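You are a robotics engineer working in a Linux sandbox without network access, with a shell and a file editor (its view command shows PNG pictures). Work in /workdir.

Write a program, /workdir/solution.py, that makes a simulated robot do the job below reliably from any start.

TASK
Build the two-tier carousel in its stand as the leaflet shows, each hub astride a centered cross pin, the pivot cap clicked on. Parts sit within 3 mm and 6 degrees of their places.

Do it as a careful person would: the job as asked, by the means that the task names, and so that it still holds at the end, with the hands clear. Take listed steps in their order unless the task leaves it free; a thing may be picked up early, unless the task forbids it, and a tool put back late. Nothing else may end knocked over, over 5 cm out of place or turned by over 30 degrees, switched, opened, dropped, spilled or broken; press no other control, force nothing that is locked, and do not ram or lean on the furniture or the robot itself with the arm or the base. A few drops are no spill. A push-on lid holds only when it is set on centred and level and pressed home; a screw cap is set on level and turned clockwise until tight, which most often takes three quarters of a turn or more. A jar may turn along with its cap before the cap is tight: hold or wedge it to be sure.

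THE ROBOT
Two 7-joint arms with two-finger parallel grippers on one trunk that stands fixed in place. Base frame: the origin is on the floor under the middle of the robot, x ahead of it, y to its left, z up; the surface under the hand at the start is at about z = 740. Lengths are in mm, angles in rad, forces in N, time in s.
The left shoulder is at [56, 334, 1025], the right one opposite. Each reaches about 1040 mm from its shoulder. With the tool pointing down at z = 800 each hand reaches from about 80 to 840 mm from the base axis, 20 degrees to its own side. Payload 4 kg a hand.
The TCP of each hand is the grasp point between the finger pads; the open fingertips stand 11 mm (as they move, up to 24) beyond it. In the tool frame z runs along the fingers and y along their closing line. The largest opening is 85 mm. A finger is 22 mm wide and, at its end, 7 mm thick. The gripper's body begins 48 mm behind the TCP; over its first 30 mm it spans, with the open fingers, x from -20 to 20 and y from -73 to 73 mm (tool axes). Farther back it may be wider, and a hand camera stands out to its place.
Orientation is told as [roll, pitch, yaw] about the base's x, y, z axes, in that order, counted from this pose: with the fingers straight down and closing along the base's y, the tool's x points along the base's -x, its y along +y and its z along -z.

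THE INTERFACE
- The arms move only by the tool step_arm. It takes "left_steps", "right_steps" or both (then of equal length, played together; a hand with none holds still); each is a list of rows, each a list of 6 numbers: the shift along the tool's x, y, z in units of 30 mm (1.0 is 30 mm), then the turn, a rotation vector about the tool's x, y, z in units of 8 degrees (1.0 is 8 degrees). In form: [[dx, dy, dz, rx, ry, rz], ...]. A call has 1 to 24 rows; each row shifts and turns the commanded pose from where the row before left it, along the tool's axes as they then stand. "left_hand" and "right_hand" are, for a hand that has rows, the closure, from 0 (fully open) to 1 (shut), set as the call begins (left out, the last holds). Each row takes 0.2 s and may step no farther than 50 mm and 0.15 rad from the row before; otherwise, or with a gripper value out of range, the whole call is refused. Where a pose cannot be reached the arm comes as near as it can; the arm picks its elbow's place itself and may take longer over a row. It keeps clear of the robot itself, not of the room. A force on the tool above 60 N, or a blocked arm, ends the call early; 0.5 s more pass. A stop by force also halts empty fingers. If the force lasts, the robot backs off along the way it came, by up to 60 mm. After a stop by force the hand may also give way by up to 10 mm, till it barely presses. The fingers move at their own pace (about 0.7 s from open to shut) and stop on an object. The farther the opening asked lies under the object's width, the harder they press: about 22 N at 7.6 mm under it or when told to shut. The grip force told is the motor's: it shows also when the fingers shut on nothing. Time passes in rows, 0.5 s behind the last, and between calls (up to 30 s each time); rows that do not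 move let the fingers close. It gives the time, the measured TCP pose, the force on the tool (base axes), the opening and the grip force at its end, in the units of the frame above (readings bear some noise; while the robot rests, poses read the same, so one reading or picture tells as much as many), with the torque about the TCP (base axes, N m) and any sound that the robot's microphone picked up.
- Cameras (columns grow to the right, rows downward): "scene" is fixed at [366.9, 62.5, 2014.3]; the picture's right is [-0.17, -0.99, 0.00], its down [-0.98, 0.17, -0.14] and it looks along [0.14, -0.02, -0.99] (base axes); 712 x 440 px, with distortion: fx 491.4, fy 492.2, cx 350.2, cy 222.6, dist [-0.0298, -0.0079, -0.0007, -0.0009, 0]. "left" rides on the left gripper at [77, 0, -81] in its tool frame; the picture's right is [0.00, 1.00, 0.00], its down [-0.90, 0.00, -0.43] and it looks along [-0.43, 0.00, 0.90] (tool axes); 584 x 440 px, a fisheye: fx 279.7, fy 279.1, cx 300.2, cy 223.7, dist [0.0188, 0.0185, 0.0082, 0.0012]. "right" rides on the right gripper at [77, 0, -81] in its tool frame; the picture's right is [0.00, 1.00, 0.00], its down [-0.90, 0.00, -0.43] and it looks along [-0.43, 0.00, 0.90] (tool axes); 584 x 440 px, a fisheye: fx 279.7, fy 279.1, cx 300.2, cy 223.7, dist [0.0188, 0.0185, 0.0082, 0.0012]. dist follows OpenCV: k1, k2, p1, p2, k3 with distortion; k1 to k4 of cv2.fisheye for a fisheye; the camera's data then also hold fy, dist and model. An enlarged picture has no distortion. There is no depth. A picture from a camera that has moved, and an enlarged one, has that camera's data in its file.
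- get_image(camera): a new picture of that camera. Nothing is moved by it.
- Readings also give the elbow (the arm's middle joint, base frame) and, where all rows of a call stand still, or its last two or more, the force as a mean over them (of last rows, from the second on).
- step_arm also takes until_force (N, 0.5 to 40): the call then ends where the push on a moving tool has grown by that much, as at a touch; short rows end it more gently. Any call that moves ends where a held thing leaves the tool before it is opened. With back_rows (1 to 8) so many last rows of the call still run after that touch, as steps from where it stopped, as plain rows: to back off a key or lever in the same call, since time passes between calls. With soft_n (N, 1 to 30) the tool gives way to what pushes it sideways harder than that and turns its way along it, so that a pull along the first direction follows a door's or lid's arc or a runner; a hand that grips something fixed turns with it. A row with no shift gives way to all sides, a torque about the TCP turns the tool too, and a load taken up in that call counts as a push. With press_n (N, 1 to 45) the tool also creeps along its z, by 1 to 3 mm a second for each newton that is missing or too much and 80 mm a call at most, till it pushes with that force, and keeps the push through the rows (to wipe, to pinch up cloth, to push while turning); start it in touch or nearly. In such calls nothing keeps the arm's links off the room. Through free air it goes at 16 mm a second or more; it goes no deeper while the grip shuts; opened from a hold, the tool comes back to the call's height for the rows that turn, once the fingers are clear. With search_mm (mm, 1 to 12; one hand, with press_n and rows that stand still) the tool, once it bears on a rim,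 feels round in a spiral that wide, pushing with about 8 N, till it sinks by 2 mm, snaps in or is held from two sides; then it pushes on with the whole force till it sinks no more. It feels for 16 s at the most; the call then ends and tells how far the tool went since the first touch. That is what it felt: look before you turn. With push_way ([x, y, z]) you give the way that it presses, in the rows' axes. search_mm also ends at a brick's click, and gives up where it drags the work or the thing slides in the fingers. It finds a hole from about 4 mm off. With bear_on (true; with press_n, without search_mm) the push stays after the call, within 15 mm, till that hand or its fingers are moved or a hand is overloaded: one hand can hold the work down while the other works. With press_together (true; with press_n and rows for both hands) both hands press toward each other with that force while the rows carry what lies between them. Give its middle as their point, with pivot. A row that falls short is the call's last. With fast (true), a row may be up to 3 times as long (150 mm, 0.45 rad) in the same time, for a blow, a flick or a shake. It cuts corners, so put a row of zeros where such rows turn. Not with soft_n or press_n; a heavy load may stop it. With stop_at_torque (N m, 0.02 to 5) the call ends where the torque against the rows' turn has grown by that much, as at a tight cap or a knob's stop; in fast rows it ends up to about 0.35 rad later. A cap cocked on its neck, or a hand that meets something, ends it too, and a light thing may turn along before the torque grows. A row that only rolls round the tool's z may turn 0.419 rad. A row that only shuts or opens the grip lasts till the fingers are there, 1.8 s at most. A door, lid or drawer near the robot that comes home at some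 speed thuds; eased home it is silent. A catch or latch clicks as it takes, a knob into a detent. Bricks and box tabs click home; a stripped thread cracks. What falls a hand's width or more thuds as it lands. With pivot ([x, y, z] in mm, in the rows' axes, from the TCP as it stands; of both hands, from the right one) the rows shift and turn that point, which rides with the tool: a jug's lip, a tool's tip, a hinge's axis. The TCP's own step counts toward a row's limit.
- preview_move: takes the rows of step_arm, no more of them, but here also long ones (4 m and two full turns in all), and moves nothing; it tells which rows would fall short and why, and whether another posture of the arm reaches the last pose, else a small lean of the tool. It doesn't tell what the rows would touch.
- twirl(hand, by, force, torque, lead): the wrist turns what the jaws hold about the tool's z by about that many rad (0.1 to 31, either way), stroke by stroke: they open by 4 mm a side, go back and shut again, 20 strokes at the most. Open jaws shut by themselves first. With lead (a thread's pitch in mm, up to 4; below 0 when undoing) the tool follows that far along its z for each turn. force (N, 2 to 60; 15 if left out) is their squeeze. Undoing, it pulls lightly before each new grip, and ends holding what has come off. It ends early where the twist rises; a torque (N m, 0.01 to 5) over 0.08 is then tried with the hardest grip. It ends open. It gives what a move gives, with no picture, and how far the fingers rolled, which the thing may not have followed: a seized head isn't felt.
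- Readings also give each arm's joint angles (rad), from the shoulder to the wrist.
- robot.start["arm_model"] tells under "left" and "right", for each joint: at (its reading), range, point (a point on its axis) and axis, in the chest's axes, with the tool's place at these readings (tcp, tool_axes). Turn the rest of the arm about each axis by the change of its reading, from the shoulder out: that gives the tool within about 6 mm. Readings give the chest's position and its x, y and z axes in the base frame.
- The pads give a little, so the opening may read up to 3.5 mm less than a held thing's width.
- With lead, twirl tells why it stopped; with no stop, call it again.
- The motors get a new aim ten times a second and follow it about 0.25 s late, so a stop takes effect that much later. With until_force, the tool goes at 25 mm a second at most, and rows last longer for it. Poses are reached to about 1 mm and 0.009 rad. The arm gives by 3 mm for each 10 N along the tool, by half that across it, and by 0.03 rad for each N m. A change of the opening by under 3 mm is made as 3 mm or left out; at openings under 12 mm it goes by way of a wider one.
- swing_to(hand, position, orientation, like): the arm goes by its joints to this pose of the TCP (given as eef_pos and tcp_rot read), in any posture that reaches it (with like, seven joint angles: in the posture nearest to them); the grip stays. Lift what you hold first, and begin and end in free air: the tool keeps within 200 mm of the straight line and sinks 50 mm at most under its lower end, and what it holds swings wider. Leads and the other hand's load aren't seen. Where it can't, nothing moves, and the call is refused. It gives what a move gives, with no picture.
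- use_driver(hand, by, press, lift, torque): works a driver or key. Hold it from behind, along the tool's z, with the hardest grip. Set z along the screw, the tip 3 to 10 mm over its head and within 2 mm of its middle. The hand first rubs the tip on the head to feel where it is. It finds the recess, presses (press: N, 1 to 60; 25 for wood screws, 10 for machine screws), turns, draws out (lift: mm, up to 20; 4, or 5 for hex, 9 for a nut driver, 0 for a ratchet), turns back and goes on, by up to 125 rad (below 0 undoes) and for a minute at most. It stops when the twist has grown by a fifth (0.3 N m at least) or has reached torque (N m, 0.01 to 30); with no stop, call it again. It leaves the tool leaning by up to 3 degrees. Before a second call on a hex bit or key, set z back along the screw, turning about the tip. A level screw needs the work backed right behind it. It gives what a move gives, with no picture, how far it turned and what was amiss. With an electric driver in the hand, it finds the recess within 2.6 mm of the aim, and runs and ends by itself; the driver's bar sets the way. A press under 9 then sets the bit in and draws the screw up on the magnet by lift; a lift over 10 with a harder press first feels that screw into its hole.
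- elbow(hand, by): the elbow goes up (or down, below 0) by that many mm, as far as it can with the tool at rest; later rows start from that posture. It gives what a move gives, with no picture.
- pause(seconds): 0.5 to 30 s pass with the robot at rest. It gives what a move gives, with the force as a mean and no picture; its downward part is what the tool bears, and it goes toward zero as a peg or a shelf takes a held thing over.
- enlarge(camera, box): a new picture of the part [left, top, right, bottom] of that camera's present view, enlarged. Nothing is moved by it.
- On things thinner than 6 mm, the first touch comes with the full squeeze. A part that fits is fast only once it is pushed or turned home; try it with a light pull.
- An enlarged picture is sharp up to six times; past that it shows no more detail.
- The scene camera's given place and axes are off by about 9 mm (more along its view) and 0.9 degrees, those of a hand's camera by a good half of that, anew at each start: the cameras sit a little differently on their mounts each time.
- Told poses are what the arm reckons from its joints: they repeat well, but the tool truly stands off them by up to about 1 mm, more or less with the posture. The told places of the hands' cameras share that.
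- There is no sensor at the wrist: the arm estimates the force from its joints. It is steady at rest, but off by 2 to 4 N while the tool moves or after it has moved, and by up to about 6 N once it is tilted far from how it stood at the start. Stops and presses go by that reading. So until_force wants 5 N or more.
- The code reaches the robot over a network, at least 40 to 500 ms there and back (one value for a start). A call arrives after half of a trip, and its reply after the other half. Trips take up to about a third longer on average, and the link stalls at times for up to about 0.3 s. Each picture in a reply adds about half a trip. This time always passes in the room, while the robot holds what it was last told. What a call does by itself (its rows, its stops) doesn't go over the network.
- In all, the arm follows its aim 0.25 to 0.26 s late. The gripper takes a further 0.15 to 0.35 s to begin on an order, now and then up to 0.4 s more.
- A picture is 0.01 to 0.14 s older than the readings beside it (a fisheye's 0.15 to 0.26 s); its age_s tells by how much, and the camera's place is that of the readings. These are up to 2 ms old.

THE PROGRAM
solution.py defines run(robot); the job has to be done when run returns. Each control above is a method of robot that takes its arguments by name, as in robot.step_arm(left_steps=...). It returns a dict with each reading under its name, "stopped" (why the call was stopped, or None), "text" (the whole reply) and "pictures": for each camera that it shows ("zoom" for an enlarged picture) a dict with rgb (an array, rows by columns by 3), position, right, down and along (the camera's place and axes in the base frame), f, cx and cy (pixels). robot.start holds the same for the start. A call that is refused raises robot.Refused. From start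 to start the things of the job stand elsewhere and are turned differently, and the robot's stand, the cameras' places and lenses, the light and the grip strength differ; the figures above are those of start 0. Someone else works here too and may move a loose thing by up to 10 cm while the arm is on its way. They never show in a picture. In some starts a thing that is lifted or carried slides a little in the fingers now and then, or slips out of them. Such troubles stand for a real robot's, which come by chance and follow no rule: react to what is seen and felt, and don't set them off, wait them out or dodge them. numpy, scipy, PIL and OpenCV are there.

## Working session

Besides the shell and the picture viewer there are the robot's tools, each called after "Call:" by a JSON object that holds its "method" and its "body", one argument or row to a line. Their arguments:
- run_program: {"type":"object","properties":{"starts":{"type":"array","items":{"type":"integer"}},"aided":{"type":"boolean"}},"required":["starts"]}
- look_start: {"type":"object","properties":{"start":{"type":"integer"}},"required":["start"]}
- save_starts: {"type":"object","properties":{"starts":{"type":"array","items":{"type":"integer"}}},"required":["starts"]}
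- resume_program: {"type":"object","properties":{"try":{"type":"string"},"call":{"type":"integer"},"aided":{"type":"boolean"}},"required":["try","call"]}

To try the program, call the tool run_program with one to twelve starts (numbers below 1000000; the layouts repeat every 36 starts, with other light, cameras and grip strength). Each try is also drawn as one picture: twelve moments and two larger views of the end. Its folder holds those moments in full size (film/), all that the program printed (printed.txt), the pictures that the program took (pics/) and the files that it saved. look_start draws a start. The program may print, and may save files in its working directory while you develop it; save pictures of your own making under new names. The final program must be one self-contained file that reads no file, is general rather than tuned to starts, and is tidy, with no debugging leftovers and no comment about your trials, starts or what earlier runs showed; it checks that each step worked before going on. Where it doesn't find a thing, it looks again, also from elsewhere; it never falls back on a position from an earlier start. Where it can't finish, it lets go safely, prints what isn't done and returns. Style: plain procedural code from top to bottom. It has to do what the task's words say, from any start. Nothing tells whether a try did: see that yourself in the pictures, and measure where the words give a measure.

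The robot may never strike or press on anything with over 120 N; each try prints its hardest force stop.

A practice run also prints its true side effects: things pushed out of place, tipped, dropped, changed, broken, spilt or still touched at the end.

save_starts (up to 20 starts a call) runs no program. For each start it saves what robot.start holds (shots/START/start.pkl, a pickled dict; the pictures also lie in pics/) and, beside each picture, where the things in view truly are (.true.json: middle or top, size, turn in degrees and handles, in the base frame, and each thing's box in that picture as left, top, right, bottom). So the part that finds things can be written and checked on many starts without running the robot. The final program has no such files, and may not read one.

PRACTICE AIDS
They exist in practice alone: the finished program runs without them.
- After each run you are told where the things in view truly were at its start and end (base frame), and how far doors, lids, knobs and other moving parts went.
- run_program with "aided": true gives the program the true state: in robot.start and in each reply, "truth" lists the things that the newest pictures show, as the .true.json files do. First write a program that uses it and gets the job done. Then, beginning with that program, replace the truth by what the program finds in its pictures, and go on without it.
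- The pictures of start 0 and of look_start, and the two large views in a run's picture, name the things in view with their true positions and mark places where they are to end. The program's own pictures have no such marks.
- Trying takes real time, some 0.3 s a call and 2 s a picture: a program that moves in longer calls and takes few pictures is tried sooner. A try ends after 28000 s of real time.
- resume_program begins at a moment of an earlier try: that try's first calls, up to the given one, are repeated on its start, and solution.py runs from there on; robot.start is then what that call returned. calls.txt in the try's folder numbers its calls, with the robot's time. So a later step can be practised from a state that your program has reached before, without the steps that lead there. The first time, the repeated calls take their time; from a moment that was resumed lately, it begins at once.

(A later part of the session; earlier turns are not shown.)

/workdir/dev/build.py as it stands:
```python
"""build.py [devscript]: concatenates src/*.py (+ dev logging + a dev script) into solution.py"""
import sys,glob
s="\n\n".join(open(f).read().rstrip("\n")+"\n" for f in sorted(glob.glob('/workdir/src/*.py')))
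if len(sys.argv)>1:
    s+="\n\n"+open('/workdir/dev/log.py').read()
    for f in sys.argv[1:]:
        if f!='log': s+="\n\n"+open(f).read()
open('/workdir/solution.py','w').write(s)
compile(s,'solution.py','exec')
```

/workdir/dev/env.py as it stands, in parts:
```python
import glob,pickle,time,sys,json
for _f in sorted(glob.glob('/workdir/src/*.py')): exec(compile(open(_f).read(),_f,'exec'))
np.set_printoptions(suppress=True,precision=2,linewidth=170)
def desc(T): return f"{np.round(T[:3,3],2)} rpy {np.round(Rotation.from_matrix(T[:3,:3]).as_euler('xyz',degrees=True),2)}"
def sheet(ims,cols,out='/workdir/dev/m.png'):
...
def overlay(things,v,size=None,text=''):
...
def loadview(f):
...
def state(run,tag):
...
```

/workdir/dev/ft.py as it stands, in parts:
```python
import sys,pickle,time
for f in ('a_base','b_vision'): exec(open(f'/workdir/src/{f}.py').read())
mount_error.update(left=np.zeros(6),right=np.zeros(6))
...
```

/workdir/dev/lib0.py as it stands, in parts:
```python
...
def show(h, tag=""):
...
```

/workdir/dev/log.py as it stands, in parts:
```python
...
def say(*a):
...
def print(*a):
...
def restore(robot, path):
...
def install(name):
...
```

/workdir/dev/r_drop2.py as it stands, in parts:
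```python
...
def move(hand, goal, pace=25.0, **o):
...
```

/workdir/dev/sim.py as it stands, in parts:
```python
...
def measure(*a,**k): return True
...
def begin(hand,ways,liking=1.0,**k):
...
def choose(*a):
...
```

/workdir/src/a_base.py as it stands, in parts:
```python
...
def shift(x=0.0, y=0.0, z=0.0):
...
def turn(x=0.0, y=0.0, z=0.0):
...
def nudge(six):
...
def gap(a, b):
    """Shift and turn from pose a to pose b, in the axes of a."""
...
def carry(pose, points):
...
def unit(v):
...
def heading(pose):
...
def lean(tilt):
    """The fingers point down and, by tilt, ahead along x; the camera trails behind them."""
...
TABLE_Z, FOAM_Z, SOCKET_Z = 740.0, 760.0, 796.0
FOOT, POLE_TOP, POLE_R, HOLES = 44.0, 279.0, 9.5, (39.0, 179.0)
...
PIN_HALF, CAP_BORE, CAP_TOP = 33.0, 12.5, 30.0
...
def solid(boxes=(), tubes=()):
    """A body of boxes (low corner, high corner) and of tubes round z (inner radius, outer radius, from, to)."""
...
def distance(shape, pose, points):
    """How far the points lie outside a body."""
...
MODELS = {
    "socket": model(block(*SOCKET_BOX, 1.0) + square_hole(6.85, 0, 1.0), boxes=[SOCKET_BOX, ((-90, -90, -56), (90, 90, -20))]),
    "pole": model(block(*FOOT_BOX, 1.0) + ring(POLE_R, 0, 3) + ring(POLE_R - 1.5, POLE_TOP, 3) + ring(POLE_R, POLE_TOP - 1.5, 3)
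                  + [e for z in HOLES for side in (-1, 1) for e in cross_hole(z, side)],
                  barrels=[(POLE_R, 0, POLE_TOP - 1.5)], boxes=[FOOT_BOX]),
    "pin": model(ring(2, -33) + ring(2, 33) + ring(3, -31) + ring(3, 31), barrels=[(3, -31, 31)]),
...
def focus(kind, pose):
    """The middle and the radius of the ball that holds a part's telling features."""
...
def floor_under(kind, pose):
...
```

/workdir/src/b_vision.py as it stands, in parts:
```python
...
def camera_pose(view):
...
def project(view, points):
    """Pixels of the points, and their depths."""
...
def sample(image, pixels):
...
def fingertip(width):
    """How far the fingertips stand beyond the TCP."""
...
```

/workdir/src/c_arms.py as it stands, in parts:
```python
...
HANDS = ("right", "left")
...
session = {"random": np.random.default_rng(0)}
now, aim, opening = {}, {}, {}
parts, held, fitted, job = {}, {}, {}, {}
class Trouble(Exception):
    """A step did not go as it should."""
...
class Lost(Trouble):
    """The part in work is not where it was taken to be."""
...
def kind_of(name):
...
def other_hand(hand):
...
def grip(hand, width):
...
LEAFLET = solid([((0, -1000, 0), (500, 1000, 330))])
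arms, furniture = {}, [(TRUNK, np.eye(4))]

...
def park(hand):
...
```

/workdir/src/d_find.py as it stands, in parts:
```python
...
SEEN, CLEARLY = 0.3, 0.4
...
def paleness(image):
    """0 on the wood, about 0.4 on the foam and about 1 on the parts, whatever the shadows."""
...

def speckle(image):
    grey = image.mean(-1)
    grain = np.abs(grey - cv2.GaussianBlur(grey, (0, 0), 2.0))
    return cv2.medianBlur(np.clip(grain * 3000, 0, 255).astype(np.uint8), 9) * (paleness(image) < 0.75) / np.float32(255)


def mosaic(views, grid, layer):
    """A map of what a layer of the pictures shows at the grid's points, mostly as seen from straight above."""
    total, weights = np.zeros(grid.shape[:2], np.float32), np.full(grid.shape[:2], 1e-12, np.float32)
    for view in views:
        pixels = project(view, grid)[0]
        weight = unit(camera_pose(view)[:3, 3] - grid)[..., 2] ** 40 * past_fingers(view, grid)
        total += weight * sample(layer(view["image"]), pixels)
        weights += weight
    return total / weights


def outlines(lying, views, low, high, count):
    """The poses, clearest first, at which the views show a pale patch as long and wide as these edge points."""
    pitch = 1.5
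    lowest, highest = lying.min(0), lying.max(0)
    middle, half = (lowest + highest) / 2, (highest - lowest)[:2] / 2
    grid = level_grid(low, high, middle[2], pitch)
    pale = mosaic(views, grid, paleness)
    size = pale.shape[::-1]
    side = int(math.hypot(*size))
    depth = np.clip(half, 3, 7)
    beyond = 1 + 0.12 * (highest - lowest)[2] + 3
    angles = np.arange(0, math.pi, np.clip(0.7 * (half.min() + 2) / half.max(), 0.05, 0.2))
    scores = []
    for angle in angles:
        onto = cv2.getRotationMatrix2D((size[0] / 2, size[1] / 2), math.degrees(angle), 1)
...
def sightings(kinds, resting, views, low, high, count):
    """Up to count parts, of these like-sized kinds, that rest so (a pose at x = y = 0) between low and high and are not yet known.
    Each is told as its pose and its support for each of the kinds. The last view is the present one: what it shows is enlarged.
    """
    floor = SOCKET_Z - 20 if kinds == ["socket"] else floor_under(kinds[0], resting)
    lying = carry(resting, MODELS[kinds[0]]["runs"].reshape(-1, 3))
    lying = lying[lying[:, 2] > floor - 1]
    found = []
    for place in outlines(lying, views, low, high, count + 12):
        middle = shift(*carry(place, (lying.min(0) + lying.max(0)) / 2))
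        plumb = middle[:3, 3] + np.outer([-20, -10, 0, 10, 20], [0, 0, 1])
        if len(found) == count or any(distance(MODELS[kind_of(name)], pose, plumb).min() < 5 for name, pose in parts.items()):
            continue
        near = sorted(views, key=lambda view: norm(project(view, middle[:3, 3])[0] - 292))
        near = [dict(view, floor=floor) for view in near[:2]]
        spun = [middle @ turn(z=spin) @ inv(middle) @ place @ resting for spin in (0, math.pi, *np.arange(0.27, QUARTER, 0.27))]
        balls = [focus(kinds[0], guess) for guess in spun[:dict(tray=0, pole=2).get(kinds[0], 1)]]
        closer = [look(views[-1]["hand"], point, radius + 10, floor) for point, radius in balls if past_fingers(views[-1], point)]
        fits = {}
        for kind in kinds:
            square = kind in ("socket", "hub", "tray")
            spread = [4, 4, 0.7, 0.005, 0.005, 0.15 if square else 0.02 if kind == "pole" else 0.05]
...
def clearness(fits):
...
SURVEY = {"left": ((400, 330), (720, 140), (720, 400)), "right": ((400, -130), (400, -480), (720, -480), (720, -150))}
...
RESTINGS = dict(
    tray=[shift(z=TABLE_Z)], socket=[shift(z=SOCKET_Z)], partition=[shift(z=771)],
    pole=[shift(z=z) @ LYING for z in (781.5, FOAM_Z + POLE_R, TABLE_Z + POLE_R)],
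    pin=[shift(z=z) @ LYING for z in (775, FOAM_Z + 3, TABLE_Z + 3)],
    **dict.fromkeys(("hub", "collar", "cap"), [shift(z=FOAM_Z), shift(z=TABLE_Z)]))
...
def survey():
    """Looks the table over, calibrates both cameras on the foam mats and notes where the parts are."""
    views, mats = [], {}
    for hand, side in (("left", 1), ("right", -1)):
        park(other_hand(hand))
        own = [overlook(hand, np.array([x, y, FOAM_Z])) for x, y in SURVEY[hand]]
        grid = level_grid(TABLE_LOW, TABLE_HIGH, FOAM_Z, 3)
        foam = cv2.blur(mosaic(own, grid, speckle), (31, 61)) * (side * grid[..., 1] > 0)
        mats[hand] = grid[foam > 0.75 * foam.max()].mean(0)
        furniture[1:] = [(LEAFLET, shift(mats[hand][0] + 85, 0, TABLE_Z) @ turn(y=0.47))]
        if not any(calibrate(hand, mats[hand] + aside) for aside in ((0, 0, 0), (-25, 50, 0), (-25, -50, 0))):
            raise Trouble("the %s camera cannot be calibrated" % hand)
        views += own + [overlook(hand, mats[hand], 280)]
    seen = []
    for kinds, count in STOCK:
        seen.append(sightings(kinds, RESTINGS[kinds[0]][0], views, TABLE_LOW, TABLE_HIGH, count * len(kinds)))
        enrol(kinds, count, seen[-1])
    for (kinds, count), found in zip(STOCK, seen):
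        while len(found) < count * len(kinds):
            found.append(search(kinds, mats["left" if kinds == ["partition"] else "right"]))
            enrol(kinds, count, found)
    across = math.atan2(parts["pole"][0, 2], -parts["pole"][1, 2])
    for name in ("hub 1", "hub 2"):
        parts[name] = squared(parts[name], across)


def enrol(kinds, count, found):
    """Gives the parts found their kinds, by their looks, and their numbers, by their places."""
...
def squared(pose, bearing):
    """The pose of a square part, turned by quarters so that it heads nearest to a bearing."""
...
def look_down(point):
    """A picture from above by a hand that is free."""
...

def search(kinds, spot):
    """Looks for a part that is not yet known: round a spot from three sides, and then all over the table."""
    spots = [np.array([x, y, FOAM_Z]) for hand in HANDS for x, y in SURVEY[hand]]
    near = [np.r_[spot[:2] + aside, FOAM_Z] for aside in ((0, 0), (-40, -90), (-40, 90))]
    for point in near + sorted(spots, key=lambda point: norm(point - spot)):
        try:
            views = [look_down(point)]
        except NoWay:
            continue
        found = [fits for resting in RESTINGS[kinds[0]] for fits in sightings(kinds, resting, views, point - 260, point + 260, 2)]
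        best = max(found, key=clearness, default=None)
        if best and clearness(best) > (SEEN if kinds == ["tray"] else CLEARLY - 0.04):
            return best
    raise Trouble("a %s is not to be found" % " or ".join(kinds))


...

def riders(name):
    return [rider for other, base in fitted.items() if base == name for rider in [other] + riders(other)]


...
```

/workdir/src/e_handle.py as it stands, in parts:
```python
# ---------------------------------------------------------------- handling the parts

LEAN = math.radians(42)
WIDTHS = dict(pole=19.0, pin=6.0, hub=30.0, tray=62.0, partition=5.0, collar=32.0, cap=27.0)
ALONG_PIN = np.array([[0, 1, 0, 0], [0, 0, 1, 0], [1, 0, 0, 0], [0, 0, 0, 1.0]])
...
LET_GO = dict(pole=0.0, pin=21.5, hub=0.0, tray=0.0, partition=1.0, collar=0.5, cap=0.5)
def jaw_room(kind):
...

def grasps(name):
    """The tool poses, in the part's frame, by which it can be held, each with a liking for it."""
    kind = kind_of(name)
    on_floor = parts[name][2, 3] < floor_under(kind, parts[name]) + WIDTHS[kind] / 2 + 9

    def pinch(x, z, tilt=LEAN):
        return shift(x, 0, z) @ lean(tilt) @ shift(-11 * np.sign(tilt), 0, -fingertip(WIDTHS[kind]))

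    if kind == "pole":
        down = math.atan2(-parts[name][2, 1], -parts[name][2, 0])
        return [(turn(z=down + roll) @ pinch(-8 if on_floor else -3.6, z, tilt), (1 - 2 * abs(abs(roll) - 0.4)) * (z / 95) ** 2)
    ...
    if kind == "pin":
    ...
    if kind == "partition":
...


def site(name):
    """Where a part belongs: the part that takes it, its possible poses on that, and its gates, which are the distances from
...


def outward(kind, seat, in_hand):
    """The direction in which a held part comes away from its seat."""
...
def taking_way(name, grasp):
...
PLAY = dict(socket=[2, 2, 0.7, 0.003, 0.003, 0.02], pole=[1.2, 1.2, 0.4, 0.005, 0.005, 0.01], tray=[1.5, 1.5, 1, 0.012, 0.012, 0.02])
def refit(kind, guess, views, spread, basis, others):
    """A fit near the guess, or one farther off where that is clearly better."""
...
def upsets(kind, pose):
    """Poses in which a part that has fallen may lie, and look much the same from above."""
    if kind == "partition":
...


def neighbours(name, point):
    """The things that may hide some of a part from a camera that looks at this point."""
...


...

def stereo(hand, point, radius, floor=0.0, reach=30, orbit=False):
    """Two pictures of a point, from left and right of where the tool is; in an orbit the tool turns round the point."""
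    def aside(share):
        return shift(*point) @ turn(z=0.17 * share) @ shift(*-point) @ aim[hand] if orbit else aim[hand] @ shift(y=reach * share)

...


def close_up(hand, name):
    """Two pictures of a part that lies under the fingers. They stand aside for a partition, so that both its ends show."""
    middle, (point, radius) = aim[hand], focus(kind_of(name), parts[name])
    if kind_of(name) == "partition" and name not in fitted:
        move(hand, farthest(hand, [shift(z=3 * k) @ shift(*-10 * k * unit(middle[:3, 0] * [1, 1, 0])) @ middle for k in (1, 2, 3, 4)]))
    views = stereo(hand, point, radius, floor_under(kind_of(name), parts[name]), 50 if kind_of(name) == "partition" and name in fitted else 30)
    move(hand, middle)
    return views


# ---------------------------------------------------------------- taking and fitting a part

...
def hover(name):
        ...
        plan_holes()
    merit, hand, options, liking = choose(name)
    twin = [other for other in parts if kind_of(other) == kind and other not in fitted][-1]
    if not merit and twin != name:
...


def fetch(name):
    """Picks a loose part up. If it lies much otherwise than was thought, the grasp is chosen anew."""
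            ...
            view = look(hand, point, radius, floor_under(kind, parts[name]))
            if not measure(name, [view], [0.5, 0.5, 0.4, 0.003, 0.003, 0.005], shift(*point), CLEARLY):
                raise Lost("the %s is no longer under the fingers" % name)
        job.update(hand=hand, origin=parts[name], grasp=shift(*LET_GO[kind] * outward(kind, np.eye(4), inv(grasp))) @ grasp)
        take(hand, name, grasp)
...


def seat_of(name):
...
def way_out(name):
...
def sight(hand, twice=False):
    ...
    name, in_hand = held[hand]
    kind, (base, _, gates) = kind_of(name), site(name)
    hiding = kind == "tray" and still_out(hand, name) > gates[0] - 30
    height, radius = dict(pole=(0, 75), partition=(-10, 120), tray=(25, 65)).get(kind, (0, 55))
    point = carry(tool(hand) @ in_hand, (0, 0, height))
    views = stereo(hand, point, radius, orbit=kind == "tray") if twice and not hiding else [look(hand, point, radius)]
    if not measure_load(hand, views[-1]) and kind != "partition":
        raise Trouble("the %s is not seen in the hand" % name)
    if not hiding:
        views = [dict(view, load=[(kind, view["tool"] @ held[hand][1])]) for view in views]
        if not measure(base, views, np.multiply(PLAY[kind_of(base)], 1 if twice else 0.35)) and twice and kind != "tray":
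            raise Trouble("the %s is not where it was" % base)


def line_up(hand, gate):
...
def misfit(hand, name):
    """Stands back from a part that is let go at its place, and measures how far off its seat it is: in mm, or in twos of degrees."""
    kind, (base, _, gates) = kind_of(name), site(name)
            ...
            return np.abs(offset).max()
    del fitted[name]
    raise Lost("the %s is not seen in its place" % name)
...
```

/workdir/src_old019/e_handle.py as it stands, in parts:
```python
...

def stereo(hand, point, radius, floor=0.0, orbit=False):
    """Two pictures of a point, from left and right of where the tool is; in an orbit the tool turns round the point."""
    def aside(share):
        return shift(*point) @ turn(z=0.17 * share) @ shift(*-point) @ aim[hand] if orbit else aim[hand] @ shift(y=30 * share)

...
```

View /workdir/dev/m.png

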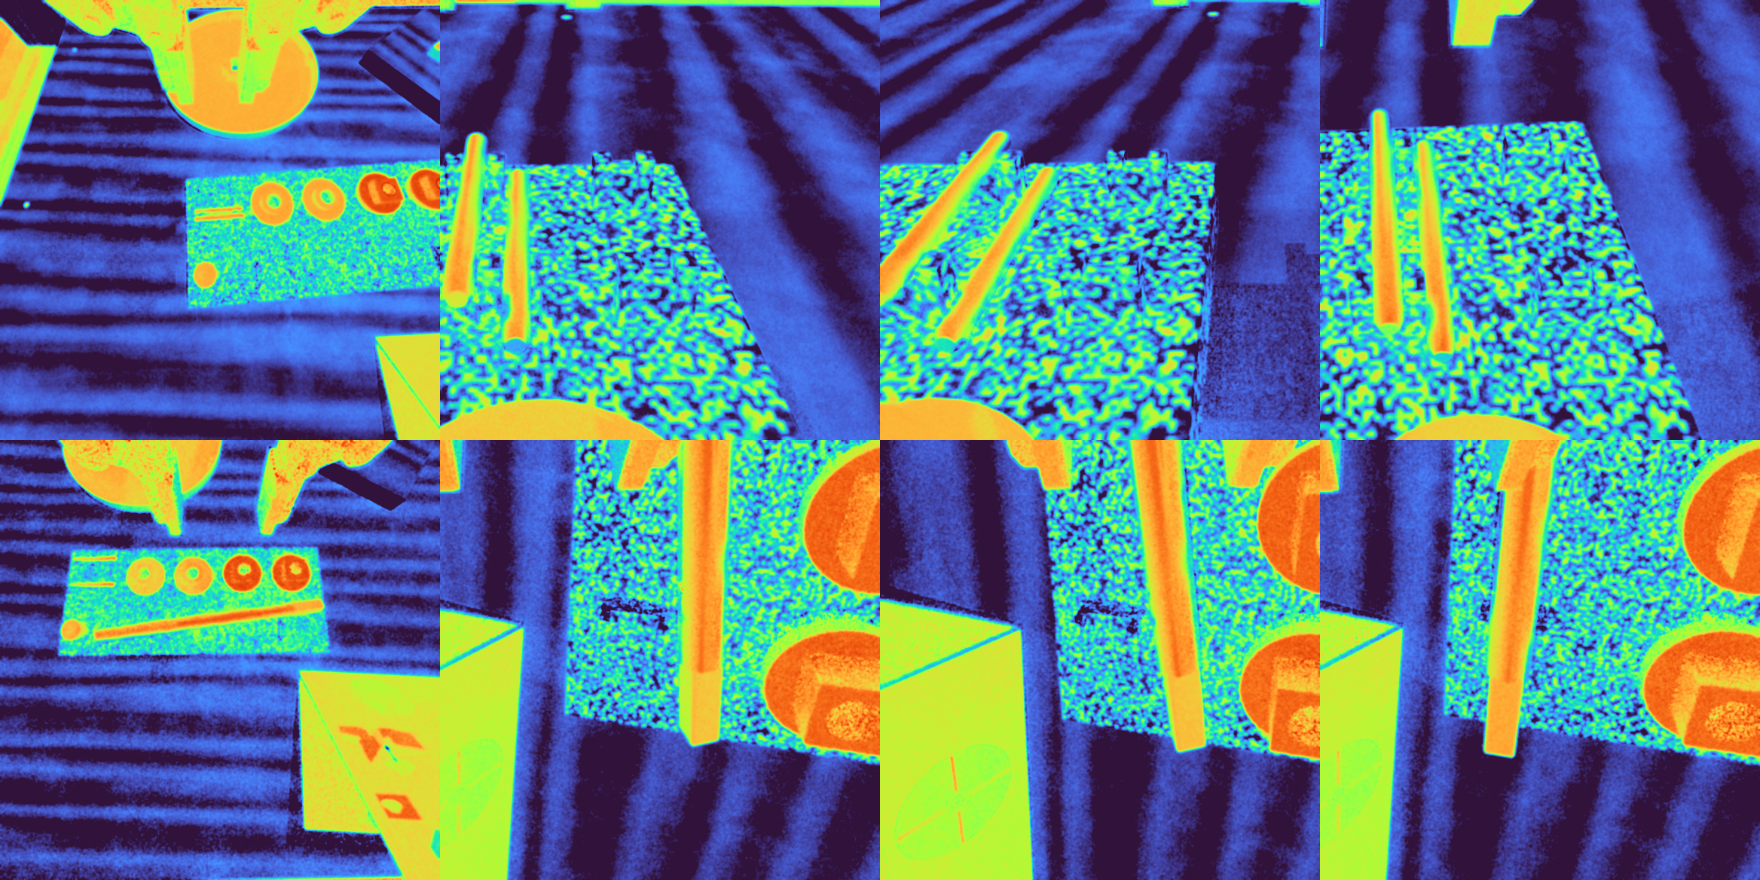

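```bash
cd /workdir && cp -r src src_old021 && python3 - <<'E'
import re
def sub(f,a,b,n=1):
    s=open(f).read(); assert s.count(a)>=1,(f,a); assert n!=1 or s.count(a)==1,(f,a,s.count(a)); open(f,'w').write(s.replace(a,b))
D='src/d_find.py'; H='src/e_handle.py'; A='src/a_base.py'
sub(D,'''def speckle(image):
    grey = image.mean(-1)
    grain = np.abs(grey - cv2.GaussianBlur(grey, (0, 0), 2.0))
    return cv2.medianBlur(np.clip(grain * 3000, 0, 255).astype(np.uint8), 9) * (paleness(image) < 0.75) / np.float32(255)
''','''def unexplained(view, name=None):
    """The paleness of a picture, with the known parts blotted out, except for the one named."""
    pale = paleness(view["image"])
    for other, pose in parts.items():
        pixels, depth = project(view, carry(pose, MODELS[kind_of(other)]["runs"]))
        if other not in (name, "socket") and np.any(depth > 30):
            cv2.fillConvexPoly(pale, cv2.convexHull(np.round(pixels[depth > 30]).astype(np.int32)), 0.3)
    return pale


def speckle(view):
    grey = view["image"].mean(-1)
    grain = np.abs(grey - cv2.GaussianBlur(grey, (0, 0), 2.0))
    return cv2.medianBlur(np.clip(grain * 3000, 0, 255).astype(np.uint8), 9) * (paleness(view["image"]) < 0.75) / np.float32(255)
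''')
sub(D,'sample(layer(view["image"]), pixels)','sample(layer(view), pixels)')
sub(D,'pale = mosaic(views, grid, paleness)','pale = mosaic(views, grid, unexplained)')
sub(D,'''        plumb = middle[:3, 3] + np.outer([-20, -10, 0, 10, 20], [0, 0, 1])
        if len(found) == count or any(distance(MODELS[kind_of(name)], pose, plumb).min() < 5 for name, pose in parts.items()):
            continue
''','''        if len(found) == count or any(distance(shape, pose, middle[:3, 3]) < 0 for shape, pose in furniture[:2]):
            continue
''')
sub(D,'''            found.append(search(kinds, mats["left" if kinds == ["partition"] else "right"]))
            enrol(kinds, count, found)
''','''            found.append(search(kinds, mats["left" if kinds == ["partition"] else "right"]))
            enrol(kinds, count, found)
    furniture.extend((PIN_RESTS, parts[name]) for name in ("pin 1", "pin 2"))
''')
s=open(D).read()
a=s.index('def search('); b=s.index('def riders(')
s=s[:a]+'''def middle_of(kind, pose):
    return carry(pose, (MODELS[kind]["skin"].min(0) + MODELS[kind]["skin"].max(0)) / 2)


def search(kinds, spot, *missed):
    """Looks for a part that is not yet known: round a spot from three sides, and then all over the table.

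    A sighting counts for less the farther off it is, and at places where a close look has missed the part.
    """
    def merit(fits):
        place = middle_of(kinds[0], fits[kinds[0]][0])
        return clearness(fits) - norm(place - spot) / 8000 - 0.05 * sum(norm(place - miss) < 25 for miss in missed)

    spots, found = [np.array([x, y, FOAM_Z]) for hand in HANDS for x, y in SURVEY[hand]], []
    near = [np.r_[spot[:2] + aside, FOAM_Z] for aside in ((0, 0), (-40, -90), (-40, 90))]
    for number, point in enumerate(near + sorted(spots, key=lambda point: norm(point - spot))):
        try:
            views = [look_down(point)]
        except NoWay:
            continue
        found += [fits for resting in RESTINGS[kinds[0]] for fits in sightings(kinds, resting, views, point - 260, point + 260, 2)]
        if found and max(map(merit, found)) > (CLEARLY if number < 2 else SEEN):
            return max(found, key=merit)
    raise Trouble("a %s is not to be found" % " or ".join(kinds))


def refind(name):
    """Finds a loose part that is not where it was."""
    kind, last = kind_of(name), parts.pop(name)
    job.setdefault(name, []).append(middle_of(kind, last))
    try:
        pose = search([kind], *job[name])[kind][0]
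        if kind == "pole" and pose[:3, 2] @ last[:3, 2] < 0:
            pose = pose @ shift(z=POLE_TOP - FOOT) @ turn(y=math.pi)
        last = squared(pose, heading(last)) if kind in ("hub", "socket") else pose
    finally:
        parts[name] = last


def trace(name, views):
    """Moves a fallen pole or pin to where it best covers a pale streak in the views, and tells whether there is one."""
    half, low, high, swerve = dict(pole=(POLE_R, -FOOT, 70, 0.1), pin=(3, -PIN_HALF, PIN_HALF, 0.25))[kind_of(name)]
    probes = [(along, side * across, weight) for along in np.linspace(low + 3, high - 3, 10) for side in (1, -1)
              for across, weight in ((0.5 * half, 1), (half + 2, -1))]
    probes += [(end + way * step, 0, -3 * step) for end, way in ((low, -1), (high, 1))[:1 + (high == -low)] for step in (-2, 2)]
    along, across, weights = np.transpose(probes)
    pales, random, tries = [unexplained(view, name) for view in views], np.random.default_rng(0), np.zeros((1, 6))
    for scale in np.geomspace(1, 0.02, 7):
        tries = np.resize(tries, (6000, 6)) + scale * random.normal(0, [15, 15, 15, swerve, swerve, 0], (6000, 6))
        origins, axes = carry(parts[name], tries[:, None, :3]), Rotation.from_rotvec(tries[:, 3:]).apply([0, 0, 1])
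        axes, contrast = (axes @ parts[name][:3, :3].T)[:, None], np.inf
        for view, pale in zip(views, pales):
            sideways = unit(np.cross(axes, origins - camera_pose(view)[:3, 3]))
            seen = sample(pale, project(view, origins + along[:, None] * axes + across[:, None] * sideways)[0])
            contrast = np.minimum(contrast, seen @ weights / weights.clip(0).sum())
        tries = tries[np.argsort(-contrast)[:40]]
    if contrast.max() > 0.3:
        parts[name] = parts[name] @ nudge(tries[0])
    return contrast.max() > 0.3


'''+s[b:]
open(D,'w').write(s)
sub('src/c_arms.py','''arms, furniture =''','''PIN_RESTS = solid([((-9, -15, z), (9, 0, z + 6)) for z in (-25, 19)])
arms, furniture =''')
E
cat > dev/t_trace.py <<'E'
exec(open('/workdir/dev/env.py').read())
ims=[]
for run,tag,name,ids in (('021_start15','trouble2','pin 1',(211,214)),('021_start15','trouble2','pin 1',(192,195)),('021_start9','trouble1','pole',(121,124)),('021_start9','trouble1','pole',(102,105))):
    state(run,tag); parts[name]=job['origin']; held.clear()
    vs=[dict(loadview(f'/workdir/runs/{run}/v{i:04d}.pkl')) for i in ids]
    t=time.time(); ok=trace(name,vs); print(run,ok,desc(parts[name]),round(time.time()-t,1))
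    k=kind_of(name)
    ims+=[overlay([(k,parts[name],[])],v,440) for v in vs]
    for roll in (np.arange(-1.5,1.6,0.25) if k=='pole' else [0]):
        p,s=refit(k,parts[name]@turn(z=roll),vs,[1,1,1,0.015,0.015,0.015],shift(*focus(k,parts[name])[0]),neighbours(name,parts[name][:3,3])); print('   ',round(roll,2),round(s,2),desc(p))
sheet(ims,4)
E
sed -i 's/    if contrast.max() > 0.3:/    print(contrast.max())\n&/' src/d_find.py; python3 dev/t_trace.py; sed -i '/^    print(contrast.max())/d' src/d_find.py
```

```text
0.5204678961308673
021_start15 True [ 659.99 -396.29  763.99] rpy [90.31 -0.    4.61] 0.4
    0 0.57 [ 659.26 -395.24  762.9 ] rpy [89.93  0.    3.13]
0.5717465015186463
021_start15 True [ 630.86 -395.6   775.47] rpy [86.79 -0.02  3.42] 0.3
    0 0.46 [ 630.75 -395.09  774.46] rpy [87.16 -0.04  2.94]
0.6602904845315677
021_start9 True [ 639.66 -329.9   774.01] rpy [93.84 -0.21  8.9 ] 0.4
    -1.5 0.33 [ 639.2  -329.1   773.28] rpy [133.3   84.52  51.24]
    -1.25 0.32 [ 639.3  -329.24  773.65] rpy [102.75  71.12  20.06]
    -1.0 0.39 [ 640.46 -326.99  770.3 ] rpy [95.36 60.34 12.57]
    -0.75 0.41 [ 639.63 -325.69  767.61] rpy [89.57 41.16  7.11]
    -0.5 0.35 [ 640.48 -329.49  773.96] rpy [94.43 28.42  9.25]
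    -0.25 0.34 [ 639.15 -330.04  772.93] rpy [93.98 13.92  9.21]
    0.0 0.36 [ 639.19 -329.29  773.55] rpy [94.16 -0.3   8.04]
    0.25 0.4 [ 639.06 -329.39  773.42] rpy [ 94.2  -14.11   7.23]
    0.5 0.44 [ 640.37 -326.53  769.42] rpy [ 91.83 -28.29   7.08]
    0.75 0.31 [ 640.38 -329.39  773.96] rpy [ 95.26 -42.92   3.64]
    1.0 0.34 [ 640.51 -329.27  773.72] rpy [ 96.84 -57.21   1.34]
    1.25 0.28 [ 640.15 -329.84  774.57] rpy [103.09 -71.41  -4.98]
    1.5 0.3 [ 639.05 -329.29  773.56] rpy [135.28 -84.32 -36.91]
0.754943158907386
021_start9 True [ 670.05 -324.1   790.3 ] rpy [85.24  0.05 -1.22] 0.4
    -1.5 0.45 [ 670.95 -325.01  781.17] rpy [92.73 85.84  2.82]
    -1.25 0.25 [ 669.95 -323.38  791.42] rpy [ 75.1   71.25 -13.64]
    -1.0 0.23 [ 668.6  -324.41  790.  ] rpy [81.62 56.96 -8.11]
    -0.75 0.4 [ 670.86 -324.87  780.93] rpy [89.67 42.91 -0.07]
    -0.5 0.4 [ 670.85 -324.63  780.56] rpy [89.52 27.17 -0.03]
    -0.25 0.51 [ 670.76 -325.07  781.35] rpy [90.33  7.93  0.35]
    0.0 0.52 [ 670.8  -325.32  781.47] rpy [90.37  0.98  0.25]
    0.25 0.38 [ 671.47 -326.52  783.05] rpy [ 88.86 -14.6   -0.58]
    0.5 0.26 [ 671.18 -323.91  790.66] rpy [ 84.63 -28.4    2.03]
    0.75 0.34 [ 670.26 -328.36  784.29] rpy [ 82.43 -39.83   3.34]
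    1.0 0.36 [ 670.85 -324.72  780.64] rpy [ 88.96 -56.4    1.02]
    1.25 0.39 [ 670.35 -325.55  782.03] rpy [ 93.98 -75.91  -3.17]
    1.5 0.45 [ 670.78 -325.17  781.4 ] rpy [ 94.33 -86.37  -4.08]
```

View /workdir/dev/m.png

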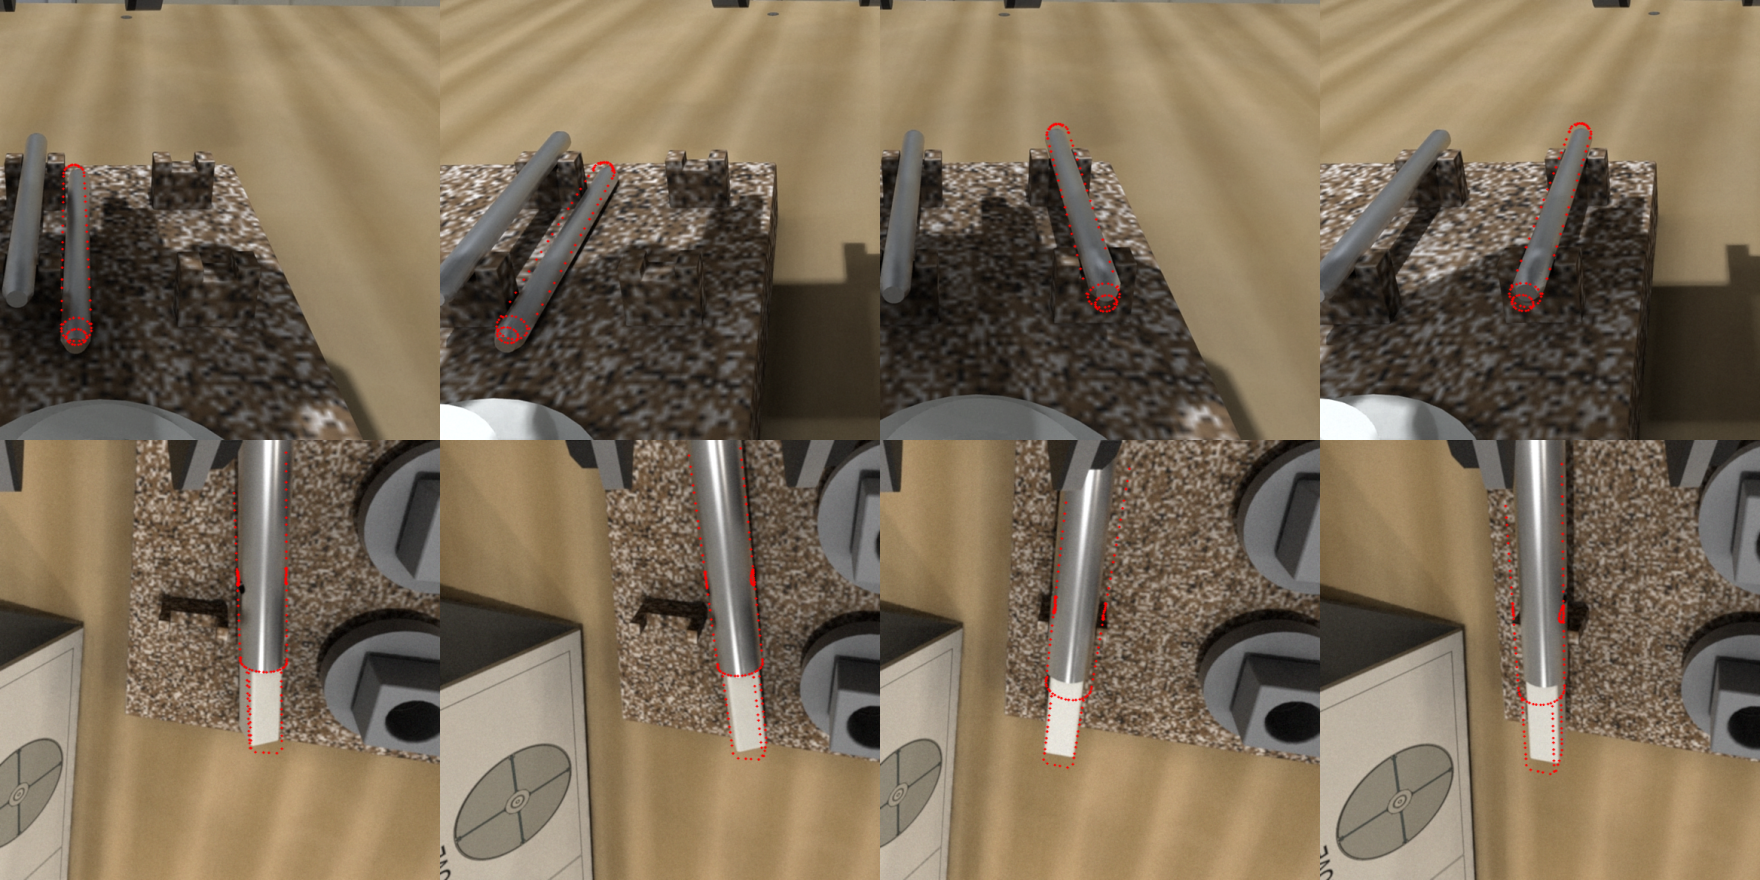

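```bash
cd /workdir && python3 - <<'E'
s=open('src/d_find.py').read()
a=s.index('def trace('); b=s.index('def riders(')
s=s[:a]+'''def trace(name, views):
    """Moves a fallen pole or pin to where it best covers a pale streak in the views, and tells whether there is one."""
    low, high, swerve = (-PIN_HALF, PIN_HALF, 0.25) if kind_of(name) == "pin" else (-FOOT, 90, 0.1)
    probes = [(along, side * ((3 if high == -low else 7.5 if along < 0 else POLE_R) + step), -np.sign(step))
              for along in np.linspace(low + 3, high - 3, 14) for side in (1, -1) for step in (-2.5, -0.8, 0.8, 2.5)]
    probes += [(end + np.sign(end) * (step + 2), 0, -3 * np.sign(step)) for end in {low, min(high, -low)} - {FOOT} for step in (-6, -2, 2, 6)]
    along, across, weights = np.transpose(probes)
    pales = [np.minimum(unexplained(view, name), 0.9) for view in views]
    tries = np.zeros((1, 6))
    for scale in np.geomspace(1, 0.02, 8):
        tries = np.resize(tries, (6000, 6)) + scale * session["random"].normal(0, [15, 15, 15, swerve, swerve, 0], (6000, 6))
        origins = carry(parts[name], tries[:, None, :3])
        axes = Rotation.from_rotvec(tries[:, 3:]).apply([0, 0, 1])[:, None] @ parts[name][:3, :3].T
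        contrast = np.zeros(len(tries))
        for view, pale in zip(views, pales):
            points = origins + along[:, None] * axes + across[:, None] * unit(np.cross(axes, origins - camera_pose(view)[:3, 3]))
            contrast += sample(pale, project(view, points)[0]) @ weights / weights.clip(0).sum() / len(views)
        tries = tries[np.argsort(-contrast)[:40]]
    if contrast.max() > 0.25:
        parts[name] = parts[name] @ nudge(tries[0])
    return contrast.max() > 0.25


'''+s[b:]
open('src/d_find.py','w').write(s)
E
sed -i 's/\[1,1,1,0.015,0.015,0.015\]/[2,2,2,0.03,0.03,0.025]/; s/(.021_start9.,.trouble1.,.pole.,(121,124))/("021_start15","trouble2","pin 1",(219,222)),&/' dev/t_trace.py
sed -i 's/    if contrast.max() > 0.25:/    print(contrast.max())\n&/' src/d_find.py; python3 dev/t_trace.py; sed -i '/^    print(contrast.max())/d' src/d_find.py
```

```text
0.4273746561752084
021_start15 True [ 659.38 -395.59  764.27] rpy [92.23  0.01  3.64] 1.3
    0 0.58 [ 659.2  -395.16  762.94] rpy [89.96  0.03  2.96]
0.502313055220464
021_start15 True [ 630.67 -397.98  775.04] rpy [88.97  0.    4.28] 1.1
    0 0.61 [ 630.82 -397.4   774.68] rpy [89.73 -0.    3.97]
0.39589181013734026
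021_start15 True [ 658.57 -395.26  766.24] rpy [92.86 -0.01  4.29] 0.9
    0 0.61 [ 659.08 -394.86  763.26] rpy [90.01  0.05  3.08]
0.3773553130787707
021_start9 True [ 639.34 -322.07  769.67] rpy [86.9   0.29  7.71] 0.9
    -1.5 0.43 [ 639.43 -326.66  769.08] rpy [94.26 78.14 11.86]
    -1.25 0.44 [ 639.81 -324.32  766.13] rpy [84.08 71.    1.49]
    -1.0 0.42 [ 639.66 -325.19  766.85] rpy [87.7  57.93  5.37]
    -0.75 0.4 [ 639.65 -325.46  767.36] rpy [88.93 43.43  6.63]
    -0.5 0.42 [ 639.72 -324.17  765.81] rpy [87.61 29.    6.01]
    -0.25 0.43 [ 639.79 -324.62  766.06] rpy [88.07 14.73  6.65]
    0.0 0.37 [ 639.29 -325.96  766.67] rpy [88.16  0.73  7.66]
    0.25 0.5 [ 639.88 -325.1   766.5 ] rpy [ 88.57 -19.46   7.58]
    0.5 0.45 [ 639.51 -324.4   765.8 ] rpy [ 87.56 -28.32   8.53]
    0.75 0.45 [ 639.75 -325.62  767.53] rpy [ 89.43 -38.27   7.63]
    1.0 0.4 [ 639.7  -324.64  765.93] rpy [ 86.23 -57.37  10.4 ]
    1.25 0.36 [ 639.85 -324.74  766.01] rpy [ 83.84 -71.38  12.93]
    1.5 0.35 [ 639.68 -324.48  765.55] rpy [ 60.69 -85.31  36.45]
0.4626445193256762
021_start9 True [ 671.04 -324.79  782.53] rpy [93.75  0.1   0.26] 0.9
    -1.5 0.45 [ 670.96 -324.92  781.09] rpy [97.07 85.79  7.2 ]
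    -1.25 0.28 [ 671.97 -324.44  781.52] rpy [104.89  72.59  14.61]
    -1.0 0.38 [ 670.73 -325.39  782.14] rpy [93.76 56.12  3.59]
    -0.75 0.35 [ 670.69 -325.08  781.57] rpy [92.21 42.96  2.06]
    -0.5 0.35 [ 670.64 -325.34  782.03] rpy [92.29 28.26  1.67]
    -0.25 0.53 [ 670.75 -325.23  781.48] rpy [90.61  6.17  0.42]
    0.0 0.51 [ 670.77 -325.33  781.51] rpy [90.73  0.63  0.33]
    0.25 0.51 [ 670.97 -324.95  781.14] rpy [90.17 -4.57  0.08]
    0.5 0.36 [ 670.22 -325.52  782.95] rpy [ 96.23 -28.87  -1.22]
    0.75 0.37 [ 670.68 -325.25  781.99] rpy [ 93.07 -42.34  -1.45]
    1.0 0.36 [ 670.72 -324.86  781.09] rpy [ 91.28 -57.07  -0.64]
    1.25 0.46 [ 670.74 -325.17  781.44] rpy [ 94.91 -83.64  -4.54]
    1.5 0.44 [ 670.72 -325.17  781.7 ] rpy [109.97 -85.23 -19.41]
```

```bash
cd /workdir && cat > dev/sub.py <<'E'
def sub(f,a,b):
    f='/workdir/src/'+dict(a='a_base',b='b_vision',c='c_arms',d='d_find',e='e_handle',f='f_run')[f]+'.py'
    s=open(f).read(); assert s.count(a)==1,(f,a,s.count(a)); open(f,'w').write(s.replace(a,b))
def swap(f,first,upto,new):
    f='/workdir/src/'+dict(a='a_base',b='b_vision',c='c_arms',d='d_find',e='e_handle',f='f_run')[f]+'.py'
    s=open(f).read(); assert s.count(first)==1,(first,s.count(first)); a=s.index(first); b=s.index(upto,a+1) if upto else len(s); open(f,'w').write(s[:a]+new+s[b:])
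E
python3 - <<'E'
exec(open('/workdir/dev/sub.py').read())
swap('d','    low, high, swerve = (-PIN_HALF','    along, across, weights','''    sections, ends, swerve = dict(pin=([(-30, 31, 3)], [-PIN_HALF, PIN_HALF], 0.25),
                                  pole=([(-40, 0, 7.5), (5, 90, POLE_R)], [-FOOT], 0.1))[kind_of(name)]
    probes = [(along, side * (radius + step), -np.sign(step)) for low, high, radius in sections for along in range(low, high, 6)
              for side in (1, -1) for step in (-2.5, -0.8, 0.8, 2.5)]
    probes += [(end + np.sign(end) * (2 + step), 0, -3 * np.sign(step)) for end in ends for step in (-6, -2, 2, 6)]
''')
swap('e','def grasps(name):','def site(name):','''def pinch(kind, x, z, tilt=LEAN):
    """The tool's pose when the lowest corner of the fingers, shut on a part, is at x and z."""
    return shift(x, 0, z) @ lean(tilt) @ shift(-11 * np.sign(tilt), 0, -fingertip(WIDTHS[kind]))


def grasps(name):
    """The tool poses, in the part's frame, by which it can be held, each with a liking for it."""
    kind = kind_of(name)
    on_floor = parts[name][2, 3] < floor_under(kind, parts[name]) + WIDTHS[kind] / 2 + 9
    if kind == "pole":
        down = math.atan2(-parts[name][2, 1], -parts[name][2, 0])
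        return [(turn(z=down + roll) @ pinch(kind, -8 if on_floor else -3.6, z, tilt), (1 - 2 * abs(abs(roll) - 0.4)) * (z / 95) ** 2)
                for roll in (0, 0.12, -0.12, 0.25, -0.25, 0.4, -0.4, 0.55, -0.55)
                for z, tilt in ((95, 0.785), (95, 0.68), (80, 0.9), (68, 1.0))]
    if kind == "pin":
        holds = list(product((-2, -7, -13, -19), (5.5, 2.4, 1.4) if on_floor else (8.5, 5.5)))
        return [(end @ turn(z=roll) @ ALONG_PIN @ pinch(kind, x, -depth), (1 - abs(roll)) * (1 - abs(x + 7) / 16) * (depth / 8.5) ** 2)
                for end in (np.eye(4), turn(y=math.pi)) for roll in (0, 0.2, -0.2, 0.35, -0.35) for x, depth in holds]
    if kind == "partition":
        return [(spin @ pinch(kind, x - 5 * np.sign(tilt), 5, tilt), (1 - (x / 48) ** 2) * (1 - 0.3 * abs(tilt)))
                for spin in spins(2) for x in (0, 25, -25, 38, -38) for tilt in (0, 0.12, -0.12, 0.25, -0.25, 0.5, -0.5, 0.72, -0.72)]
    count, x, z = dict(hub=(4, -0.2, 18.0), tray=(4, -1.3, 6.5), collar=(24, 0, 5.2), cap=(24, 0, 2.7))[kind]
    return [(spin @ pinch(kind, x, z), 1.0) for spin in spins(count)]


def last_grasp(kind, grasp):
    """Where the tool is, in a part's frame, when that has gone all the way in. A pin is then held by its end."""
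    if kind == "pin":
        return shift(*-grasp[:3, 3]) @ grasp @ inv(lean(LEAN)) @ pinch(kind, -7 - LET_GO[kind], -8.5)
    return shift(z=LET_GO[kind]) @ grasp


''')
sub('e','grasp=shift(*LET_GO[kind] * outward(kind, np.eye(4), inv(grasp))) @ grasp)','grasp=last_grasp(kind, grasp))')
swap('e','''    if kind == "pole":
        return [pose @ turn(z=roll) for roll in np.arange''','def neighbours','''    return [pose @ turn(z=roll) for roll in np.arange(-1.5, 1.6, 0.25) if kind == "pole"]


''')
sub('e','"""Poses in which a part that has fallen may lie, and look much the same from above."""','"""Other poses in which a part that has fallen may lie and look much the same."""')
swap('e','def close_up(hand, name):','# ------------','''def close_up(hand, name):
    """Two pictures of a part that lies under the fingers. They open wide for a partition, so that both its ends show."""
    kind, middle = kind_of(name), aim[hand]
    grip(hand, 85 if kind == "partition" else jaw_room(kind))
    views = stereo(hand, *focus(kind, parts[name]), floor_under(kind, parts[name]))
    move(hand, middle)
    grip(hand, jaw_room(kind))
    return views


''')
sub('e','def stereo(hand, point, radius, floor=0.0, reach=30, orbit=False):','def stereo(hand, point, radius, floor=0.0, orbit=False):')
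sub('e','shift(y=reach * share)','shift(y=30 * share)')
swap('e','    merit, hand, options, liking = choose(name)\n    twin','def fetch(name):','''    best = choose(name)
    twin = [other for other in parts if kind_of(other) == kind and other not in fitted][-1]
    if best[0] < 0.02 and twin != name:
        parts[name], parts[twin] = parts[twin], parts[name]
        second = choose(name)
        if second[0] > 2 * best[0]:
            best = second
        else:
            parts[name], parts[twin] = parts[twin], parts[name]
    merit, hand, options, liking = best
    if not merit:
        raise Lost("neither hand can take the %s to its place" % name)
    park(other_hand(hand))
    grip(hand, jaw_room(kind))
    ways = [taking_way(name, grasp) for grasp in options]
    grasp = options[begin(hand, ways, liking, skip=[name], floor=floor_under(kind, parts[name]))]
    views = close_up(hand, name)
    if job["upset"]:
        seen = ((kind not in ("pole", "pin") or trace(name, views))
                and measure(name, views, [2, 2, 1.5, 0.03, 0.03, 0.025], levelled(name), CLEARLY, upsets(kind, parts[name])))
    else:
        tilt = 0.02 if kind in ("partition", "pole") else 0.003
        seen = measure(name, views, [2, 2, 0.7, tilt, tilt, 0.025], levelled(name), CLEARLY)
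    if not seen:
        raise Lost("the %s is not where it was" % name)
    return hand, grasp


''')
sub('e','def neighbours(name, point):','''def levelled(name):
    """The base's axes at a part's telling features."""
    return shift(*focus(kind_of(name), parts[name])[0])


def neighbours(name, point):''')
sub('e','0.003, 0.003, 0.005], shift(*point), CLEARLY)','0.003, 0.003, 0.005], levelled(name), CLEARLY)')
swap('e','    kind, (base, _, gates) = kind_of(name), site(name)\n    grip(hand, jaw_room(kind))\n    for back in (50, 75)','    del fitted[name]','''    kind, (base, _, gates) = kind_of(name), site(name)
    grip(hand, jaw_room(kind))
    for back in (50, 75, 40):
        move(hand, parts[name] @ job["grasp"] @ shift(z=-back), 5, until_force=10)
        views = close_up(hand, name)
        measure(base, views, PLAY[kind_of(base)])
        caught = [shift(*gate * way_out(name)) @ seat_of(name) for gate in gates if gate < 25]
        caught += [seat_of(name) @ shift(z=11 * abs(end)) @ turn(y=0.2 * end) for end in (0, 1, -1) if kind == "partition"]
        if measure(name, views, [0.25 if kind == "partition" else 1, 1, 1.5, 0.012, 0.012, 0.015], elsewhere=caught):
            offset = gap(seat_of(name), parts[name]) * [0.5, 0.5, 1, 29, 29, 29]
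            offset[2] = offset[2] if kind == "pin" else max(0, offset[2] - 0.7)
            return np.abs(offset).max()
''')
sub('e','"""Stands back from a part that is let go at its place, and measures how far off its seat it is: in mm, or in twos of degrees."""','''"""Stands back from a part that is let go at its place, and measures how far off its seat it is.

    It counts in mm along the way in, in twos of mm across it, where the seat guides the part, and in twos of degrees.
    """''')
E
python3 dev/lint.py 2>&1 | grep -v unused | head; export OMP_NUM_THREADS=1; (python3 dev/sim.py 10 4 > /tmp/s1.txt 2>&1 &) ; python3 dev/sim.py 15 9 > /tmp/s2.txt 2>&1; sleep 15; cat /tmp/s1.txt /tmp/s2.txt
```

```text
long lines: [1498, 1501, 1505, 1507, 1518, 1532, 1533, 1547, 1554] lines 1577
10 ok t1015 cpu49 rrrlllllrrrrllllrr stand [508. -75.] 68 par 784,382 kit 825,-312,0
     merit 17 16 8 22 19 18 18 20 25 23 6 44 36 7 24 16 34 38 39 37 34 55 27 22
     partition 1: TOUCH pole 0.5 in misfit
4 ok t988 cpu59 rrrlllllrrrrllllrr stand [505. -86.] 12 par 765,386 kit 827,-340,3
     merit 20 17 0 12 14 19 19 13 23 22 39 9 36 14 25 11 45 29 43 37 33 68 32 22
15 ok t1006 cpu68 rrrlllllrrrrllllrr stand [399.   4.] 38 par 642,433 kit 728,-212,4
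     merit 3 6 25 22 19 4 4 23 20 17 22 33 47 42 25 23 30 35 47 52 48 75 32 22
9 ok t1006 cpu64 rrllllllrrrrllllrr stand [ 344. -154.] 56 par 625,283 kit 671,-442,0
     merit 14 6 16 20 19 14 14 24 18 26 40 42 35 42 22 18 19 32 44 54 46 54 32 22
```

```bash
cd /workdir && python3 - <<'E'
exec(open('/workdir/dev/sub.py').read())
sub('e','(1 - abs(roll)) * (1 - abs(x + 7) / 16) * (depth / 8.5) ** 2)','(1 - abs(roll)) * (depth / 8.5) ** 2 / (1 + abs(x + 7) / 3))')
sub('e','if best[0] < 0.02 and','if best[0] < 0.1 and')
E
cat >> dev/log.py <<'E'
_sightings = sightings
def sightings(kinds, resting, *a):
    r = _sightings(kinds, resting, *a)
    say("  sightings", kinds, round(resting[2, 3]), [(np.round(f[kinds[0]][0][:2, 3]).tolist(), round(clearness(f), 2)) for f in r]); return r
_trace = trace
def trace(name, views):
    r = _trace(name, views); say("  trace", r, desc(parts[name])); return r
E
export OMP_NUM_THREADS=1; (python3 dev/sim.py 10 > /tmp/s1.txt 2>&1 &) ; python3 dev/sim.py 4 > /tmp/s2.txt 2>&1; sleep 8; cat /tmp/s1.txt /tmp/s2.txt; grep -n "SNAPSHOT trouble[12] \|SNAPSHOT survey" runs/021_start15/log.txt runs/021_start9/log.txt
cat > dev/r_res.py <<'E'
def run(robot):
    import glob
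    cands = [("021_start15", "trouble2", "pin 1", 629.9), ("021_start9", "trouble1", "pole", 668.7)]
    run_, tag, name, _ = min(cands, key=lambda c: abs(c[3] - robot.start["right_eef_pos"][0]))
    restore(robot, f"/workdir/runs/{run_}/s_{tag}.pkl")
    parts[name] = job["origin"]; held.clear()
    furniture.extend((PIN_RESTS, parts[n]) for n in ("pin 1", "pin 2"))
    global fetch
    _f = fetch
    def fetch(n):
        if n == name: job["upset"] = True
        _f(n)
    for n in (["pin 1", "hub 1", "tray 1", "pin 2"] if name == "pin 1" else ["pole", "pin 1"]):
        install(n)
E
python3 dev/build.py dev/r_res.py
```

```text
10 ok t1015 cpu57 rrrlllllrrrrllllrr stand [508. -75.] 68 par 784,382 kit 825,-312,0
     merit 17 16 8 22 19 18 18 20 25 23 6 5 44 36 7 10 24 16 34 38 39 37 34 55 27 22
     partition 1: TOUCH pole 0.5 in misfit
4 ok t988 cpu54 rrrlllllrrrrllllrr stand [505. -86.] 12 par 765,386 kit 827,-340,3
     merit 20 17 0 12 14 19 19 13 23 22 39 9 14 36 14 25 11 45 29 43 37 33 68 32 22
runs/021_start15/log.txt:81:SNAPSHOT survey call 96
runs/021_start15/log.txt:107:SNAPSHOT trouble1 call 116
runs/021_start15/log.txt:248:SNAPSHOT trouble2 call 206
runs/021_start9/log.txt:81:SNAPSHOT survey call 96
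runs/021_start9/log.txt:107:SNAPSHOT trouble1 call 116
runs/021_start9/log.txt:137:SNAPSHOT trouble2 call 125
```

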